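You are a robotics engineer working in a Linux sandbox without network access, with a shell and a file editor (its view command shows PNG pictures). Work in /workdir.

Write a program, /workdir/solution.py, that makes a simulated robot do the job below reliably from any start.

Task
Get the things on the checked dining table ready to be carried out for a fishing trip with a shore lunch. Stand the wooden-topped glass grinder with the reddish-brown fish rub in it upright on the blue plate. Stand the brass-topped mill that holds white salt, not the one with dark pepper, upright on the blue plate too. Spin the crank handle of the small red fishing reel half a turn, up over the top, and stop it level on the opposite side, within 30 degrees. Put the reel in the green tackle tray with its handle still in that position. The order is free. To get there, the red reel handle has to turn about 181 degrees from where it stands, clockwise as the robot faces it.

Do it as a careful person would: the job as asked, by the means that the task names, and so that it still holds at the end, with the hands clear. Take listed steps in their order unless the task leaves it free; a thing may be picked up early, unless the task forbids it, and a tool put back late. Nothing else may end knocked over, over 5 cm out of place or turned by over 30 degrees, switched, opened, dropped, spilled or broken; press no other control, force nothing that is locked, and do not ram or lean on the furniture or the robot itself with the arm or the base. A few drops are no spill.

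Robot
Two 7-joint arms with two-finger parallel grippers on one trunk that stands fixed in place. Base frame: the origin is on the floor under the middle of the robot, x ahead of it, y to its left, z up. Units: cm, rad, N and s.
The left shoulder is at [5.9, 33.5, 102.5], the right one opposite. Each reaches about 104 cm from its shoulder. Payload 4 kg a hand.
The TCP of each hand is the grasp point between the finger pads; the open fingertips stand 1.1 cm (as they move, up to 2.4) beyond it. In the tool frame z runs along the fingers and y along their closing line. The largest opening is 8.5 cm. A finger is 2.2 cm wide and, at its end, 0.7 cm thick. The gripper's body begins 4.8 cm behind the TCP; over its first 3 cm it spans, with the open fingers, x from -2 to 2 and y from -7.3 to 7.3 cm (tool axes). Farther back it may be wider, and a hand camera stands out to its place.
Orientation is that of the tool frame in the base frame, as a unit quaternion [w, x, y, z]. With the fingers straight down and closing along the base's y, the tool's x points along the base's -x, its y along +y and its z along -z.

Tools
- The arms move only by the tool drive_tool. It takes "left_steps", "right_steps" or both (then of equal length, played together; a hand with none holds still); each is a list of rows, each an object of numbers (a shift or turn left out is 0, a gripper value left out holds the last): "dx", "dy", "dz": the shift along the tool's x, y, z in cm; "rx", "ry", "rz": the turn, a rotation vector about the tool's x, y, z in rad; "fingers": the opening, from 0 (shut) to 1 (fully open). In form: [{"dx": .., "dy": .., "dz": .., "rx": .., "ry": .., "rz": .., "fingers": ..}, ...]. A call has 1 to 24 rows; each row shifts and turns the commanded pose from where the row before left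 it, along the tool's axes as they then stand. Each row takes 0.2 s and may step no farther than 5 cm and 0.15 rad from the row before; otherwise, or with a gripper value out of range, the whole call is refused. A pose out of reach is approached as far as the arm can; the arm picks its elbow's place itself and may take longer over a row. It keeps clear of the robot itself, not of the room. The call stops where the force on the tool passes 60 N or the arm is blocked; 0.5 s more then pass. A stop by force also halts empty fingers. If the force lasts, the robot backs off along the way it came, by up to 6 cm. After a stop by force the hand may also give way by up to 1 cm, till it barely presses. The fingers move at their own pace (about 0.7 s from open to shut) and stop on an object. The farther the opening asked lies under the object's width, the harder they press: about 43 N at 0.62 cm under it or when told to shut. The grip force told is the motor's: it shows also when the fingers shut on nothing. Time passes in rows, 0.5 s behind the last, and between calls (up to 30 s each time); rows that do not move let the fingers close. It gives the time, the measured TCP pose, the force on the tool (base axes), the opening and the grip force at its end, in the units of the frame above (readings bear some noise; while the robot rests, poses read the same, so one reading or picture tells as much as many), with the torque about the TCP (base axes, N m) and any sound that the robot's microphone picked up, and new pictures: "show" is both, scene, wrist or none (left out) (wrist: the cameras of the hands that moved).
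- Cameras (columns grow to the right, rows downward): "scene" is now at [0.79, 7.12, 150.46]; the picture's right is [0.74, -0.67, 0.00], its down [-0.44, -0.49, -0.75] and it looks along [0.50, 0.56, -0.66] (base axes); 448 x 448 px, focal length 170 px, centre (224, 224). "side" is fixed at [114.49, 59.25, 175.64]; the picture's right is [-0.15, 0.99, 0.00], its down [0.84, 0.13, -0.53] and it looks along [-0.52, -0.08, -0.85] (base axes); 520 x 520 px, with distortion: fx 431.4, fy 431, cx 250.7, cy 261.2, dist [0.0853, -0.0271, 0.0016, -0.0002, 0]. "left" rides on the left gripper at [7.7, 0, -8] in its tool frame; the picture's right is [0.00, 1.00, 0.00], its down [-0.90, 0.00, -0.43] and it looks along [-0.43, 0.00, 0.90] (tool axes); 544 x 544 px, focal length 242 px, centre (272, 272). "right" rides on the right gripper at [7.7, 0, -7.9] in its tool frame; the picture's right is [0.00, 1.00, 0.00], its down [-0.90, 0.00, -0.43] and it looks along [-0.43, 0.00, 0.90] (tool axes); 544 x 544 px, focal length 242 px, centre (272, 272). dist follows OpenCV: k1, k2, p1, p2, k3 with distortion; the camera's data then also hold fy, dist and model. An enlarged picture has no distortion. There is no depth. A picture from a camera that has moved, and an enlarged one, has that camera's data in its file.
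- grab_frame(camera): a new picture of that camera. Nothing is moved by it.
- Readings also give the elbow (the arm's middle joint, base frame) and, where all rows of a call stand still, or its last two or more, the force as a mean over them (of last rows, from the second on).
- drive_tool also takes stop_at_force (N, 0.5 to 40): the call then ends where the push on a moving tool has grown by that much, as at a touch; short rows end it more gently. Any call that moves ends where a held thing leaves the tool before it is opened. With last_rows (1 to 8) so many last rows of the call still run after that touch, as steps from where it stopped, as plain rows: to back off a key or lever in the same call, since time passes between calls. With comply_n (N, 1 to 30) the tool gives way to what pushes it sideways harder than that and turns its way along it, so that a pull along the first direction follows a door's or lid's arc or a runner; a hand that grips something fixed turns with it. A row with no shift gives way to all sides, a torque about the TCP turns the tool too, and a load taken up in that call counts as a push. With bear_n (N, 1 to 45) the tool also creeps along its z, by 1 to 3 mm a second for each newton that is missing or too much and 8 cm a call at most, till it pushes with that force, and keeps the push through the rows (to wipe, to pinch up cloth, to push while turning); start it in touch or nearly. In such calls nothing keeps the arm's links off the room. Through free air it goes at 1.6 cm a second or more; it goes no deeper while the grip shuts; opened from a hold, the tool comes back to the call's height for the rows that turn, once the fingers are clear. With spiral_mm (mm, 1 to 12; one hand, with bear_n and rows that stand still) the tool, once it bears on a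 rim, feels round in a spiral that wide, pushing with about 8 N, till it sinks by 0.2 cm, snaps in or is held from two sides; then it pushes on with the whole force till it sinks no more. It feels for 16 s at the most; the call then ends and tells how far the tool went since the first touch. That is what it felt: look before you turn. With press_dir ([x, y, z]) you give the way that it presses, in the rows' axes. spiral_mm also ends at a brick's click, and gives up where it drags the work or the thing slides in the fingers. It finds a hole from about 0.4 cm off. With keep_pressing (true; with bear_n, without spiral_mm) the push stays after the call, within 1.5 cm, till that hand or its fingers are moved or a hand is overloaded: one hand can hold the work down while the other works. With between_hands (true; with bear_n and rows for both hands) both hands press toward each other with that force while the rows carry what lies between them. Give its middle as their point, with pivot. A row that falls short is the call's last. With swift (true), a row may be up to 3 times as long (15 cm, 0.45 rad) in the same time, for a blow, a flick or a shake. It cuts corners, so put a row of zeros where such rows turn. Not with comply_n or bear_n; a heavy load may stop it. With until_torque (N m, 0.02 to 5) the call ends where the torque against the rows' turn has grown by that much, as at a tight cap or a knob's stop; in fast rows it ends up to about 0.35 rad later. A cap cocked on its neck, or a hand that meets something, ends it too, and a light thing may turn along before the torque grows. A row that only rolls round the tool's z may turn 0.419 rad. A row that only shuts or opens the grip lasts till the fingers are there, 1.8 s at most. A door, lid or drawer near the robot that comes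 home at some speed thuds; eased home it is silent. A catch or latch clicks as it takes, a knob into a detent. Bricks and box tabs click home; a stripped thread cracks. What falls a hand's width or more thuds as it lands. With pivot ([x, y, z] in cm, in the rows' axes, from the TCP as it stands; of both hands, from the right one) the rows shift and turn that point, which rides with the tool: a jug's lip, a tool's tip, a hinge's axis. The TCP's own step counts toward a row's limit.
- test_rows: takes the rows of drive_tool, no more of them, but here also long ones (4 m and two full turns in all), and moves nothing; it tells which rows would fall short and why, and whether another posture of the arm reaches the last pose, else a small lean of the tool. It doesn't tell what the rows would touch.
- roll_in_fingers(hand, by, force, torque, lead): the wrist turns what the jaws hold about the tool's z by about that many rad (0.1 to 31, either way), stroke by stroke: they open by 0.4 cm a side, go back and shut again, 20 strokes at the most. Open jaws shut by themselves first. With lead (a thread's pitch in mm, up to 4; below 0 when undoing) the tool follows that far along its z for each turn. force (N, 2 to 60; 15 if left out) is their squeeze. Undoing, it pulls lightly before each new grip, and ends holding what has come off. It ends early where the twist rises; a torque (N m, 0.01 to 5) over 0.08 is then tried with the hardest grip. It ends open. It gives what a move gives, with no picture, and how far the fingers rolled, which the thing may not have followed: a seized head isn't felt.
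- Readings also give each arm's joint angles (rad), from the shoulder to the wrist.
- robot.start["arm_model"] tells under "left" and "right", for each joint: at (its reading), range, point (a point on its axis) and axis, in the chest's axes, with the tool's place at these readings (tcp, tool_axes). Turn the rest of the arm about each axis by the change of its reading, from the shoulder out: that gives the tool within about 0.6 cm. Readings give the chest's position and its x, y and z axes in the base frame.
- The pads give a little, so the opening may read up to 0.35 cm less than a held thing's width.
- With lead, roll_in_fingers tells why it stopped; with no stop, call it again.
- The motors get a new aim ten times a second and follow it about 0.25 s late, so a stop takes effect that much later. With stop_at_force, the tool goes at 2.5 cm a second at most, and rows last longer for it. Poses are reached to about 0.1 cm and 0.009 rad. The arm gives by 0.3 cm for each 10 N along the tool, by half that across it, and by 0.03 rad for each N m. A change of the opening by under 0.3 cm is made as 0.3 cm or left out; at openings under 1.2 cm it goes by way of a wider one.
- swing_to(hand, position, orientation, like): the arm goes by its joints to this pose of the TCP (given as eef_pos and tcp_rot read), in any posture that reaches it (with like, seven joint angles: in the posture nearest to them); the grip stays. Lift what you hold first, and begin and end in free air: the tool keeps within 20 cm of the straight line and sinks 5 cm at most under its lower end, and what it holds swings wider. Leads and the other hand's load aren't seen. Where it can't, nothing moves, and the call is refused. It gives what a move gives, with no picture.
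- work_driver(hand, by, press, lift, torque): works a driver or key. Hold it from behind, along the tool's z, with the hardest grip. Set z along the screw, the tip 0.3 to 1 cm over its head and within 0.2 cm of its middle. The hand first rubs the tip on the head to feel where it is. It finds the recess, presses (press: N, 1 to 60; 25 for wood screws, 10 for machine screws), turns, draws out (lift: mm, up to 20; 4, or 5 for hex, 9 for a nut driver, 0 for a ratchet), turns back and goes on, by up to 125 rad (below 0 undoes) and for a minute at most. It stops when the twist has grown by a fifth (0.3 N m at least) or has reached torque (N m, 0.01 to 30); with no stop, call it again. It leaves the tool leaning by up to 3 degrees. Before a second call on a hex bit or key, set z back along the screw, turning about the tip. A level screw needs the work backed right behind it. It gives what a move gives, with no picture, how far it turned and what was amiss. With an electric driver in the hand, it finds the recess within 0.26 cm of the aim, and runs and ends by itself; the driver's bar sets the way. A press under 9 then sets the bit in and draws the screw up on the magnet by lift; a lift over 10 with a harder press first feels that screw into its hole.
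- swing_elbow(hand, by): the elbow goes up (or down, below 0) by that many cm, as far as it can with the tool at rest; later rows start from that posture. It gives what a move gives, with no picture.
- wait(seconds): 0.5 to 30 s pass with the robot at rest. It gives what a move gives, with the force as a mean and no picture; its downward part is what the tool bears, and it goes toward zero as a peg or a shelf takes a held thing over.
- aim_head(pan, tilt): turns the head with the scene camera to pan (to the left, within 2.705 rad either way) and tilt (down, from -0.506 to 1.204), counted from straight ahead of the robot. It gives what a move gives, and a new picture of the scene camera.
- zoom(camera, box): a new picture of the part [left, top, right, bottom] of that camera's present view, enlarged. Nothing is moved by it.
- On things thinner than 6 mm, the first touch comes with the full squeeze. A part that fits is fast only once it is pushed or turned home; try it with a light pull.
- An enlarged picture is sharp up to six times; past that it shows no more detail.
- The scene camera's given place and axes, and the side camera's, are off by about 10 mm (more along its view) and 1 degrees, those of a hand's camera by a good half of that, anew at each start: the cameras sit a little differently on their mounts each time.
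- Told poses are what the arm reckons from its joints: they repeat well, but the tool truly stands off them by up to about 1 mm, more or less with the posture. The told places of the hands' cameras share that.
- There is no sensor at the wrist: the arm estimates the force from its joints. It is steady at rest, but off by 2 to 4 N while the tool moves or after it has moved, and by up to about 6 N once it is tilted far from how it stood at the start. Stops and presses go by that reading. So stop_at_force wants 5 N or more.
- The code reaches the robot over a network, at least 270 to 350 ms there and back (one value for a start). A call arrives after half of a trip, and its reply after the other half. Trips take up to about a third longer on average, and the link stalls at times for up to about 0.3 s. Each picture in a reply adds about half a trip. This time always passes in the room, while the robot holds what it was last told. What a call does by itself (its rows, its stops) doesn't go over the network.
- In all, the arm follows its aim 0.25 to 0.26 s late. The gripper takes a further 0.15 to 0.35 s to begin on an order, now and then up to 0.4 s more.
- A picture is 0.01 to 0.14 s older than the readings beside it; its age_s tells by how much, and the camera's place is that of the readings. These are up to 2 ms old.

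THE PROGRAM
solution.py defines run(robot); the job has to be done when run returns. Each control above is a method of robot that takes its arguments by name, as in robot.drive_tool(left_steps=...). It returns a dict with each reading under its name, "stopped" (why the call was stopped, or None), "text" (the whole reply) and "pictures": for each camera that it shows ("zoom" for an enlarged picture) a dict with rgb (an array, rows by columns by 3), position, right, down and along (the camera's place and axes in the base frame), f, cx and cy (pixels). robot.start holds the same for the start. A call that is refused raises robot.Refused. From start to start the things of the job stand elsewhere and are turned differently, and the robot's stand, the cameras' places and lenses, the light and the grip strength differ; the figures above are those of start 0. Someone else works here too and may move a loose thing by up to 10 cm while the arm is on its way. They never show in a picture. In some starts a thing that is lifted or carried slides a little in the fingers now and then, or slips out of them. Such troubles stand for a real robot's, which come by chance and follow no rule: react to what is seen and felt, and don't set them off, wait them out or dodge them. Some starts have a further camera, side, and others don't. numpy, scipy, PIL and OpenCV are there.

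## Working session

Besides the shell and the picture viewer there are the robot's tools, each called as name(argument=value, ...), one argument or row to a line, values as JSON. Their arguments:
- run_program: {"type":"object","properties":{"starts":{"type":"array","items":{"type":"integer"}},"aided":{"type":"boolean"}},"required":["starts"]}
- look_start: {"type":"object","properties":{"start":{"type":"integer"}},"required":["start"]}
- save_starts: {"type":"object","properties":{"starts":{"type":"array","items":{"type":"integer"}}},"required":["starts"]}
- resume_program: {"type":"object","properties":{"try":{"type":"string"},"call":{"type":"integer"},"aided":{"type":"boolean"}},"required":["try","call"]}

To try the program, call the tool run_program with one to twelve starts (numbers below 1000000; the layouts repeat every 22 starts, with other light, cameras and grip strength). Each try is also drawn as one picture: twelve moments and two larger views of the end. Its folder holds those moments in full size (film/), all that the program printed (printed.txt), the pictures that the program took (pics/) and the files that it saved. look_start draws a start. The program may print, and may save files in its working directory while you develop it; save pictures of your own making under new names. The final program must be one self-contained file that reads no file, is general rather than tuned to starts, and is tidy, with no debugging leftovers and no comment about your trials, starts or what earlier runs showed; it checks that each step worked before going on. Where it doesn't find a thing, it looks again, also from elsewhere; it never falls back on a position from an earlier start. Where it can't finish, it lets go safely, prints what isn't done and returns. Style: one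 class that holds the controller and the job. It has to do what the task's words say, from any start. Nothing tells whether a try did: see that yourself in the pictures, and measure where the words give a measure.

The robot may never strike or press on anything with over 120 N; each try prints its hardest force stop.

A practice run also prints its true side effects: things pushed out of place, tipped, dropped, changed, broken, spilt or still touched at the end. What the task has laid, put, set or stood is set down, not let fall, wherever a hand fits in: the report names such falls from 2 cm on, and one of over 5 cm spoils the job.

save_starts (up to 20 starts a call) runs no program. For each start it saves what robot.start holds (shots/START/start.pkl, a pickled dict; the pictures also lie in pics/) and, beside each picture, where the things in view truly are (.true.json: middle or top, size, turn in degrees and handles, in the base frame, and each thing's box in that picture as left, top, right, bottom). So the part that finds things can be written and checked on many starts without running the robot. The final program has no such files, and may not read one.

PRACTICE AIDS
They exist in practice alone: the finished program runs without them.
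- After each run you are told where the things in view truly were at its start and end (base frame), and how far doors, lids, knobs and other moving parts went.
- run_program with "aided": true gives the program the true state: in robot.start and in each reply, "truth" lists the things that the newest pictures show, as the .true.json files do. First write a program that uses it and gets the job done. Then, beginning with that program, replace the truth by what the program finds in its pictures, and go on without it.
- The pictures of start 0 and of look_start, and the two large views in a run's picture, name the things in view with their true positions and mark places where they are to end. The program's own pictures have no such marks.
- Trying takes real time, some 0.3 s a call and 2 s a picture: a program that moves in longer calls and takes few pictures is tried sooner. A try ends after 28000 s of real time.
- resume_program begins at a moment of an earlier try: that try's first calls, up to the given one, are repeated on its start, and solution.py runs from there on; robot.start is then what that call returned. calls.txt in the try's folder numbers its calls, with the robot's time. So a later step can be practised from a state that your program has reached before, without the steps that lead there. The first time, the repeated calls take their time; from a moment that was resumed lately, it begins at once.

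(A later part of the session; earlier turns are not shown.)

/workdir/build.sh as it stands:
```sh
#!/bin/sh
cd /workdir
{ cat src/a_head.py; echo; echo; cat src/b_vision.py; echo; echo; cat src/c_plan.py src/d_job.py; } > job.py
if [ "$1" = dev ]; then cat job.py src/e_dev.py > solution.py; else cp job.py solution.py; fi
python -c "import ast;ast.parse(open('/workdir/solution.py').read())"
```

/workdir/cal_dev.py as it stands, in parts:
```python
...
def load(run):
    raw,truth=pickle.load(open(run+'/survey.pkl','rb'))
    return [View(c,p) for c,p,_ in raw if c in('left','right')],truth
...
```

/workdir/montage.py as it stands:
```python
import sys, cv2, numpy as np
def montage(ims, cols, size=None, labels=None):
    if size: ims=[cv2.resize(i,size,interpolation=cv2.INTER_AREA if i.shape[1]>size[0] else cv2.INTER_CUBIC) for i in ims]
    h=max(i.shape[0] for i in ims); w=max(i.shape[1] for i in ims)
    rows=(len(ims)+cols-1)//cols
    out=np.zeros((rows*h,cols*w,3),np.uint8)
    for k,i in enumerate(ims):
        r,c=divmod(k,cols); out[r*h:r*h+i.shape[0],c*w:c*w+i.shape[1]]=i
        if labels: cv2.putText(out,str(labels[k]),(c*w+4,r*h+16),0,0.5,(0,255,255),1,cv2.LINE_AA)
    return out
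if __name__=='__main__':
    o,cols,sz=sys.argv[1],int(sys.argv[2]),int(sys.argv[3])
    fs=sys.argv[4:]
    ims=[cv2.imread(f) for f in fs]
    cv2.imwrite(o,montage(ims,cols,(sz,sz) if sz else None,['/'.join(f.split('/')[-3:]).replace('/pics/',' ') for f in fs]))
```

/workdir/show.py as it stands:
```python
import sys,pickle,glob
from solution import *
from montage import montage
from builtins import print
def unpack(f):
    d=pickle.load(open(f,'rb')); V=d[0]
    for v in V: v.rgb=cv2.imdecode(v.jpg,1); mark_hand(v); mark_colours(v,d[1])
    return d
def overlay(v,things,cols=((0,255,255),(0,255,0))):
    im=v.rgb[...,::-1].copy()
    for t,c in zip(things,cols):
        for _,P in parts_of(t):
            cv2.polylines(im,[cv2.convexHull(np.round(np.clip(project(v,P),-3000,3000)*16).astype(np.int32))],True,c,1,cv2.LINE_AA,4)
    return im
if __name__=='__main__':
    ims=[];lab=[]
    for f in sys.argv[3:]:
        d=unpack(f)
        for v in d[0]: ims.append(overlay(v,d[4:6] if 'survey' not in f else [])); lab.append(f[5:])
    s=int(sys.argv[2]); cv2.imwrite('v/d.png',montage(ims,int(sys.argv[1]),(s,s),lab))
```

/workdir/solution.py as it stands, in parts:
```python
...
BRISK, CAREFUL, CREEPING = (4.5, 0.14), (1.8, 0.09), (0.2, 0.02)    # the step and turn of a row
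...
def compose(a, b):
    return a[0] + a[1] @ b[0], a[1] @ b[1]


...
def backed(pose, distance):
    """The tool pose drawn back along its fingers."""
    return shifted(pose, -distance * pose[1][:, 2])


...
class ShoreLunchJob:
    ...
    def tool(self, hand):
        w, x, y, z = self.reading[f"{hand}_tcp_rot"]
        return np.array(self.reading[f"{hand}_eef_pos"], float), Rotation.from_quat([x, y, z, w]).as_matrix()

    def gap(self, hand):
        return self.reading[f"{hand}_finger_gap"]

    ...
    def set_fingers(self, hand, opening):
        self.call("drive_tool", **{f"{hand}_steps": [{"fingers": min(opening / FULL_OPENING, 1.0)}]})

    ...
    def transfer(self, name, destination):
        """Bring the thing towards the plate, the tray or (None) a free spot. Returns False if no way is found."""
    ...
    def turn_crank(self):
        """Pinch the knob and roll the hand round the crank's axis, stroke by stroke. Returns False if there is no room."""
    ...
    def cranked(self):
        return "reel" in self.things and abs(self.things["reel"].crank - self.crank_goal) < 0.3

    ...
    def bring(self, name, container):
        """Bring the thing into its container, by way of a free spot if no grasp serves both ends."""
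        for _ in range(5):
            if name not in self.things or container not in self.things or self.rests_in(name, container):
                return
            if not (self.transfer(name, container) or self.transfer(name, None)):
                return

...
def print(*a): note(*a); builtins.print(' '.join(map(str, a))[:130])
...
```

run_program(
  starts=[44,45,46,47,48,49,50,51,52,53,54,55],
  aided=true,
)

```text
start 44: the program ran to its end; ended at 489 s after 275 calls; force stops 0; side effects: none; picture: runs/018_start44/film.png
truly, at the start (base frame, cm): spice grinder middle [55.0, 65.7, 81.8], turned 151.0 degrees; enamel plate middle [21.0, 89.9, 77.1], turned -137.0 degrees; brass salt mill middle [48.6, 91.2, 82.7], turned 37.0 degrees; red reel handle middle [56.3, 49.1, 80.0], turned to 88.9 degrees (shut 0.0, open 360.0); casting reel middle [59.0, 52.7, 79.3], turned -26.0 degrees; sorting tray middle [90.9, 32.9, 77.5], turned -32.0 degrees; pack of napkins middle [64.1, 77.7, 87.4], turned 42.0 degrees; pack of napkins middle [62.8, 79.0, 87.4], turned 42.0 degrees; candle glass middle [68.2, 66.1, 79.6], turned 45.0 degrees
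truly, at the end (base frame, cm): spice grinder middle [21.9, 93.8, 82.3], turned -166.0 degrees; enamel plate middle [21.0, 89.9, 77.1], turned -137.0 degrees; brass salt mill middle [19.3, 87.2, 81.2], turned 62.0 degrees; red reel handle middle [88.6, 31.5, 80.4], turned to 268.8 degrees (shut 0.0, open 360.0); casting reel middle [89.6, 35.9, 79.7], turned -24.0 degrees; sorting tray middle [90.9, 32.9, 77.5], turned -32.0 degrees; salt grinder middle [57.7, 85.4, 81.8], turned 65.0 degrees; brass pepper mill middle [54.3, 95.6, 82.7], turned 37.0 degrees; mill stand middle [51.4, 93.4, 77.0], turned 37.0 degrees; pack of napkins middle [65.8, 84.6, 87.2], turned 39.0 degrees; pepper grinder middle [61.5, 89.7, 81.8], turned 65.0 degrees; pack of napkins middle [66.8, 83.7, 87.2], turned 39.0 degrees; napkin holder middle [63.1, 80.5, 84.5], turned 43.0 degrees
truly, parts that move: red reel handle turns from 0 (shut) to 360 (open) degrees: 88.9 at the start, 88.9 to 268.8 on the way, 268.8 at the end
#46 101s load grinder shift [ 0.   0.  -3.6] turn [0. 0. 0.] gap 4.64 [51.7 68.  75.8] q 0.73 ERR [ 0.03  0.06 -0.17]
Looking anew, since the left hand didn't get there (out of reach).
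All is done.

start 45: the program ran to its end; ended at 439 s after 252 calls; force stops 0; side effects: none; picture: runs/018_start45/film.png
truly, at the start (base frame, cm): spice grinder middle [81.4, 4.4, 81.8], turned 12.0 degrees; enamel plate middle [66.7, 39.9, 77.1], turned -143.0 degrees; brass salt mill middle [95.0, 26.3, 82.7], turned -8.0 degrees; red reel handle middle [90.4, -20.2, 80.0], turned to 88.9 degrees (shut 0.0, open 360.0); casting reel middle [92.1, -16.0, 79.3], turned -11.0 degrees; sorting tray middle [72.6, -29.7, 77.5], turned 5.0 degrees
truly, at the end (base frame, cm): spice grinder middle [70.7, 40.1, 82.3], turned -7.0 degrees; enamel plate middle [66.7, 39.9, 77.1], turned -143.0 degrees; brass salt mill middle [63.7, 40.3, 81.2], turned -44.0 degrees; red reel handle middle [68.2, -31.0, 80.4], turned to 268.9 degrees (shut 0.0, open 360.0); casting reel middle [72.5, -29.7, 79.7], turned -84.0 degrees; sorting tray middle [72.6, -29.7, 77.5], turned 5.0 degrees; crankbait lure middle [88.0, -61.0, 77.1], turned -18.0 degrees; crankbait lure middle [87.9, -67.8, 77.1], turned -22.0 degrees
truly, parts that move: red reel handle turns from 0 (shut) to 360 (open) degrees: 88.9 at the start, 78.9 to 268.9 on the way, 268.9 at the end; fly box lid turns from 0 (shut) to 110 (open) degrees: -0 at the start, -0 to -0 on the way, -0 at the end
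#43 101s load grinder shift [ 0.   0.  -1.4] turn [0. 0. 0.] gap 4.64 [81.   4.4 76.2] q 0.74 ERR [ 0.16 -0.03  0.18]
#52 116s load grinder shift [ 0.   0.  -0.6] turn [0. 0. 0.] gap 4.60 [73.9 29.  78.8] q 0.83 ERR [ 0.11 -0.05 -0.03]
All is done.

start 46: the program ran to its end; ended at 534 s after 295 calls; force stops 0; side effects: none; picture: runs/018_start46/film.png
truly, at the start (base frame, cm): spice grinder middle [74.1, 14.5, 81.8], turned -21.0 degrees; enamel plate middle [81.1, 44.6, 77.1], turned 179.0 degrees; brass salt mill middle [98.8, 34.3, 82.7], turned -8.0 degrees; red reel handle middle [74.0, 3.0, 80.0], turned to 88.9 degrees (shut 0.0, open 360.0); casting reel middle [70.0, 0.9, 79.3], turned 128.0 degrees; sorting tray middle [73.5, -30.7, 77.5], turned -78.0 degrees
truly, at the end (base frame, cm): spice grinder middle [84.9, 45.4, 82.3], turned 2.0 degrees; enamel plate middle [81.1, 44.6, 77.1], turned 179.0 degrees; brass salt mill middle [77.7, 44.3, 81.2], turned 3.0 degrees; red reel handle middle [75.4, -28.9, 80.3], turned to 277.7 degrees (shut 0.0, open 360.0); casting reel middle [71.4, -31.1, 79.7], turned 108.0 degrees; sorting tray middle [73.5, -30.7, 77.5], turned -78.0 degrees; crankbait lure middle [88.0, -66.0, 77.1], turned -18.0 degrees; crankbait lure middle [87.9, -72.8, 77.1], turned -22.0 degrees
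truly, parts that move: red reel handle turns from 0 (shut) to 360 (open) degrees: 88.9 at the start, 88 to 277.7 on the way, 277.7 at the end
#46 96s load grinder shift [ 0.   0.  -3.5] turn [0. 0. 0.] gap 4.63 [76.2 21.2 75.8] q 0.78 ERR [ 0.32 -0.07 -0.22]
Looking anew, since the reel isn't where it was expected.
All is done.

start 47: the program ran to its end; ended at 391 s after 217 calls; force stops 0; side effects: none; picture: runs/018_start47/film.png
truly, at the start (base frame, cm): spice grinder middle [100.4, 24.3, 81.8], turned 98.0 degrees; enamel plate middle [66.0, 12.4, 77.1], turned -77.0 degrees; brass salt mill middle [98.8, 13.5, 82.7], turned -8.0 degrees; red reel handle middle [64.4, -20.6, 80.0], turned to 88.9 degrees (shut 0.0, open 360.0); casting reel middle [66.8, -16.8, 79.3], turned -21.0 degrees; sorting tray middle [96.1, -42.2, 77.5], turned 121.0 degrees
truly, at the end (base frame, cm): spice grinder middle [69.7, 11.0, 82.3], turned 91.0 degrees; enamel plate middle [66.0, 12.4, 77.1], turned -77.0 degrees; brass salt mill middle [63.3, 14.2, 81.2], turned -15.0 degrees; red reel handle middle [97.9, -46.3, 80.3], turned to 273.5 degrees (shut 0.0, open 360.0); casting reel middle [96.2, -42.1, 79.7], turned 11.0 degrees; sorting tray middle [96.1, -42.2, 77.5], turned 121.0 degrees; crankbait lure middle [88.0, -61.0, 77.1], turned -18.0 degrees; crankbait lure middle [87.9, -67.8, 77.1], turned -22.0 degrees
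truly, parts that move: red reel handle turns from 0 (shut) to 360 (open) degrees: 88.9 at the start, 87.3 to 273.5 on the way, 273.5 at the end
All is done.

start 48: the program ran to its end; ended at 495 s after 268 calls; force stops 0; side effects: none; picture: runs/018_start48/film.png
truly, at the start (base frame, cm): spice grinder middle [25.8, 106.4, 81.8], turned -66.0 degrees; enamel plate middle [31.8, 83.3, 77.1], turned 130.0 degrees; brass salt mill middle [45.7, 101.2, 82.7], turned 37.0 degrees; red reel handle middle [55.5, 63.3, 80.0], turned to 88.9 degrees (shut 0.0, open 360.0); casting reel middle [52.2, 60.2, 79.3], turned 143.0 degrees; sorting tray middle [82.2, 63.0, 77.5], turned -77.0 degrees
truly, at the end (base frame, cm): spice grinder middle [33.6, 87.1, 82.3], turned -42.0 degrees; enamel plate middle [31.8, 83.3, 77.1], turned 130.0 degrees; brass salt mill middle [29.5, 81.1, 81.2], turned 19.0 degrees; red reel handle middle [85.0, 62.2, 80.3], turned to 275.3 degrees (shut 0.0, open 360.0); casting reel middle [81.0, 60.1, 79.7], turned 108.0 degrees; sorting tray middle [82.3, 63.0, 77.5], turned -77.0 degrees; pack of napkins middle [60.0, 88.9, 87.4], turned 42.0 degrees; pack of napkins middle [61.3, 87.6, 87.4], turned 42.0 degrees; salt grinder middle [54.8, 95.4, 81.8], turned 65.0 degrees; brass pepper mill middle [51.4, 105.5, 82.7], turned 37.0 degrees; pepper grinder middle [58.6, 99.6, 81.8], turned 65.0 degrees; mill stand middle [48.5, 103.4, 77.0], turned 37.0 degrees; napkin holder middle [59.3, 88.2, 84.5], turned 42.0 degrees; candle glass middle [65.4, 76.0, 79.6], turned 45.0 degrees
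truly, parts that move: red reel handle turns from 0 (shut) to 360 (open) degrees: 88.9 at the start, 88.9 to 275.3 on the way, 275.3 at the end; fly box lid turns from 0 (shut) to 110 (open) degrees: -0 at the start, -0 to -0 on the way, -0 at the end
Looking anew, since the left hand didn't get there (stopped in row 9 (left hand): the held thing left the tool; the commanded pose
All is done.

start 49: the program ran to its end; ended at 430 s after 247 calls; force stops 0; side effects: none; picture: runs/018_start49/film.png
truly, at the start (base frame, cm): spice grinder middle [84.9, 8.2, 81.8], turned -38.0 degrees; enamel plate middle [66.5, 41.4, 77.1], turned -66.0 degrees; brass salt mill middle [98.8, 26.4, 82.7], turned -8.0 degrees; red reel handle middle [81.8, -15.6, 80.0], turned to 88.9 degrees (shut 0.0, open 360.0); casting reel middle [83.0, -11.3, 79.3], turned -5.0 degrees; sorting tray middle [73.2, -28.4, 77.5], turned -6.0 degrees
truly, at the end (base frame, cm): spice grinder middle [70.4, 42.0, 82.3], turned -66.0 degrees; enamel plate middle [66.5, 41.4, 77.1], turned -66.0 degrees; brass salt mill middle [63.4, 41.9, 81.2], turned -28.0 degrees; red reel handle middle [74.2, -30.8, 80.3], turned to 272.2 degrees (shut 0.0, open 360.0); casting reel middle [73.4, -26.3, 79.7], turned 0.0 degrees; sorting tray middle [73.2, -28.4, 77.5], turned -6.0 degrees; crankbait lure middle [88.0, -56.0, 77.1], turned -18.0 degrees; crankbait lure middle [87.9, -62.8, 77.1], turned -22.0 degrees
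truly, parts that move: red reel handle turns from 0 (shut) to 360 (open) degrees: 88.9 at the start, 88.9 to 272.2 on the way, 272.2 at the end
All is done.

start 50: the program ran to its end; ended at 595 s after 308 calls; force stops 0; side effects: none; picture: runs/018_start50/film.png
truly, at the start (base frame, cm): spice grinder middle [79.5, 11.0, 81.8], turned -128.0 degrees; enamel plate middle [73.1, 40.6, 77.1], turned 140.0 degrees; brass salt mill middle [98.8, 26.8, 82.7], turned -8.0 degrees; red reel handle middle [70.1, -1.8, 80.0], turned to 88.9 degrees (shut 0.0, open 360.0); casting reel middle [67.8, 2.1, 79.3], turned 42.0 degrees; sorting tray middle [89.5, -37.0, 77.5], turned -107.0 degrees
truly, at the end (base frame, cm): spice grinder middle [77.0, 41.1, 82.3], turned -116.0 degrees; enamel plate middle [73.1, 40.6, 77.1], turned 140.0 degrees; brass salt mill middle [70.0, 40.3, 81.2], turned -7.0 degrees; red reel handle middle [89.3, -41.4, 80.3], turned to 276.9 degrees (shut 0.0, open 360.0); casting reel middle [89.4, -36.9, 79.7], turned -12.0 degrees; sorting tray middle [89.5, -37.0, 77.5], turned -106.0 degrees; crankbait lure middle [88.0, -56.0, 77.1], turned -18.0 degrees; crankbait lure middle [87.9, -62.8, 77.1], turned -22.0 degrees
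truly, parts that move: red reel handle turns from 0 (shut) to 360 (open) degrees: 88.9 at the start, 79.8 to 276.9 on the way, 276.9 at the end
Looking anew, since the reel isn't where it was expected.
Looking anew, since the reel isn't where it was expected.
All is done.

start 51: the program ran to its end; ended at 481 s after 249 calls; force stops 0; side effects: none; picture: runs/018_start51/film.png
truly, at the start (base frame, cm): spice grinder middle [78.5, 4.2, 81.8], turned 165.0 degrees; enamel plate middle [66.0, 26.2, 77.1], turned 20.0 degrees; brass salt mill middle [98.8, 9.3, 82.7], turned -8.0 degrees; red reel handle middle [64.4, -32.0, 80.0], turned to 88.9 degrees (shut 0.0, open 360.0); casting reel middle [68.5, -33.8, 79.3], turned -103.0 degrees; sorting tray middle [67.3, -59.1, 77.5], turned 94.0 degrees
truly, at the end (base frame, cm): spice grinder middle [68.9, 29.1, 82.3], turned 164.0 degrees; enamel plate middle [66.0, 26.2, 77.1], turned 20.0 degrees; brass salt mill middle [63.5, 24.3, 81.2], turned 52.0 degrees; red reel handle middle [64.7, -55.5, 80.3], turned to 276.2 degrees (shut 0.0, open 360.0); casting reel middle [67.3, -59.2, 79.7], turned -156.0 degrees; sorting tray middle [67.3, -59.1, 77.5], turned 94.0 degrees; crankbait lure middle [88.0, -66.0, 77.1], turned -18.0 degrees; crankbait lure middle [87.9, -72.8, 77.1], turned -22.0 degrees
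truly, parts that move: red reel handle turns from 0 (shut) to 360 (open) degrees: 88.9 at the start, 88.9 to 276.2 on the way, 276.2 at the end
Looking anew, since the reel isn't where it was expected.
All is done.

start 52: the program ran to its end; ended at 516 s after 283 calls; force stops 0; side effects: none; picture: runs/018_start52/film.png
truly, at the start (base frame, cm): spice grinder middle [73.5, 15.1, 81.8], turned -55.0 degrees; enamel plate middle [75.8, 39.1, 77.1], turned -69.0 degrees; brass salt mill middle [98.8, 18.4, 82.7], turned -8.0 degrees; red reel handle middle [59.0, -7.1, 80.0], turned to 88.9 degrees (shut 0.0, open 360.0); casting reel middle [63.1, -9.0, 79.3], turned -105.0 degrees; sorting tray middle [73.5, -33.0, 77.5], turned -47.0 degrees
truly, at the end (base frame, cm): spice grinder middle [79.6, 39.5, 82.3], turned -25.0 degrees; enamel plate middle [75.8, 39.1, 77.1], turned -69.0 degrees; brass salt mill middle [72.5, 38.8, 81.2], turned 6.0 degrees; red reel handle middle [69.2, -31.5, 80.3], turned to 272.0 degrees (shut 0.0, open 360.0); casting reel middle [73.5, -33.0, 79.7], turned -120.0 degrees; sorting tray middle [73.5, -33.0, 77.5], turned -47.0 degrees; crankbait lure middle [88.0, -61.0, 77.1], turned -18.0 degrees; crankbait lure middle [87.9, -67.8, 77.1], turned -22.0 degrees
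truly, parts that move: red reel handle turns from 0 (shut) to 360 (open) degrees: 88.9 at the start, 88.9 to 272 on the way, 272 at the end
#46 99s load grinder shift [ 0.   0.  -3.5] turn [0. 0. 0.] gap 4.68 [74.7 21.3 75.7] q 0.77 ERR [ 0.2  -0.05 -0.25]
#92 166s load mill shift [ 0.   0.  -1.6] turn [0. 0. 0.] gap 6.91 [98.2 18.  78.4] q 0.73 ERR [-0.06 -0.05  0.43]
Looking anew, since the mill isn't where it was expected.
#156 284s load mill shift [ 0.5  0.1 -0.5] turn [ 0.  8. -0.] gap 6.95 [84.3 29.8 79.1] q 0.73 ERR [0.62 0.07 0.02]
All is done.

start 53: the program ran to its end; ended at 456 s after 258 calls; force stops 0; side effects: none; picture: runs/018_start53/film.png
truly, at the start (base frame, cm): spice grinder middle [71.9, 14.3, 81.8], turned 2.0 degrees; enamel plate middle [69.5, 49.9, 77.1], turned -164.0 degrees; brass salt mill middle [91.8, 31.3, 82.7], turned -8.0 degrees; red reel handle middle [89.3, -14.3, 80.0], turned to 88.9 degrees (shut 0.0, open 360.0); casting reel middle [85.4, -16.6, 79.3], turned 132.0 degrees; sorting tray middle [84.5, -35.6, 77.5], turned -20.0 degrees
truly, at the end (base frame, cm): spice grinder middle [73.2, 50.9, 82.3], turned 38.0 degrees; enamel plate middle [69.5, 49.9, 77.1], turned -164.0 degrees; brass salt mill middle [66.5, 49.1, 81.2], turned -32.0 degrees; red reel handle middle [86.6, -34.2, 80.3], turned to 274.5 degrees (shut 0.0, open 360.0); casting reel middle [82.1, -34.6, 79.7], turned 84.0 degrees; sorting tray middle [84.5, -35.6, 77.5], turned -20.0 degrees; crankbait lure middle [88.0, -56.0, 77.1], turned -18.0 degrees; crankbait lure middle [87.9, -62.8, 77.1], turned -22.0 degrees
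truly, parts that move: red reel handle turns from 0 (shut) to 360 (open) degrees: 88.9 at the start, 75 to 274.5 on the way, 274.5 at the end
All is done.

start 54: the program ran to its end; ended at 536 s after 291 calls; force stops 0; side effects: none; picture: runs/018_start54/film.png
truly, at the start (base frame, cm): spice grinder middle [81.5, 2.3, 81.8], turned 168.0 degrees; enamel plate middle [68.8, 33.9, 77.1], turned -41.0 degrees; brass salt mill middle [98.8, 27.2, 82.7], turned -8.0 degrees; red reel handle middle [61.9, -28.0, 80.0], turned to 90.0 degrees (shut 0.0, open 360.0); casting reel middle [57.4, -27.1, 79.4], turned 90.0 degrees; sorting tray middle [93.8, -30.1, 77.5], turned 76.0 degrees
truly, at the end (base frame, cm): spice grinder middle [72.6, 34.1, 82.3], turned 155.0 degrees; enamel plate middle [68.8, 33.9, 77.1], turned -41.0 degrees; brass salt mill middle [65.7, 33.1, 81.2], turned 19.0 degrees; red reel handle middle [94.9, -34.5, 80.3], turned to 276.3 degrees (shut 0.0, open 360.0); casting reel middle [94.1, -30.1, 79.7], turned 0.0 degrees; sorting tray middle [93.8, -30.1, 77.5], turned 76.0 degrees; crankbait lure middle [88.0, -51.0, 77.1], turned -18.0 degrees; crankbait lure middle [87.9, -57.8, 77.1], turned -22.0 degrees
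truly, parts that move: red reel handle turns from 0 (shut) to 360 (open) degrees: 90 at the start, 75.1 to 276.3 on the way, 276.3 at the end
#77 144s load mill shift [ 0.   0.  -1.2] turn [0. 0. 0.] gap 6.80 [96.6 26.1 78.9] q 0.78 ERR [-0.14 -0.11  0.9 ]
#82 150s load mill shift [ 0.   0.  -1.2] turn [0. 0. 0.] gap 6.84 [92.3 24.7 78.7] q 0.85 ERR [-0.05 -0.08  1.65]
Looking anew, since the reel isn't where it was expected.
All is done.

start 55: the program ran to its end; ended at 373 s after 220 calls; force stops 0; side effects: none; picture: runs/018_start55/film.png
truly, at the start (base frame, cm): spice grinder middle [86.7, 12.2, 81.8], turned 76.0 degrees; enamel plate middle [77.2, 47.2, 77.1], turned -63.0 degrees; brass salt mill middle [98.8, 35.8, 82.7], turned -8.0 degrees; red reel handle middle [81.0, -15.6, 80.0], turned to 88.9 degrees (shut 0.0, open 360.0); casting reel middle [85.4, -14.5, 79.3], turned -65.0 degrees; sorting tray middle [94.8, -44.0, 77.5], turned 22.0 degrees
truly, at the end (base frame, cm): spice grinder middle [81.0, 48.1, 82.3], turned 76.0 degrees; enamel plate middle [77.2, 47.2, 77.1], turned -63.0 degrees; brass salt mill middle [74.0, 46.7, 81.2], turned -27.0 degrees; red reel handle middle [90.6, -45.1, 80.3], turned to 272.8 degrees (shut 0.0, open 360.0); casting reel middle [94.9, -43.8, 79.7], turned -84.0 degrees; sorting tray middle [94.8, -44.0, 77.5], turned 22.0 degrees; crankbait lure middle [88.0, -61.0, 77.1], turned -18.0 degrees; crankbait lure middle [87.9, -67.8, 77.1], turned -22.0 degrees
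truly, parts that move: red reel handle turns from 0 (shut) to 360 (open) degrees: 88.9 at the start, 88.9 to 272.8 on the way, 272.8 at the end
All is done.
```

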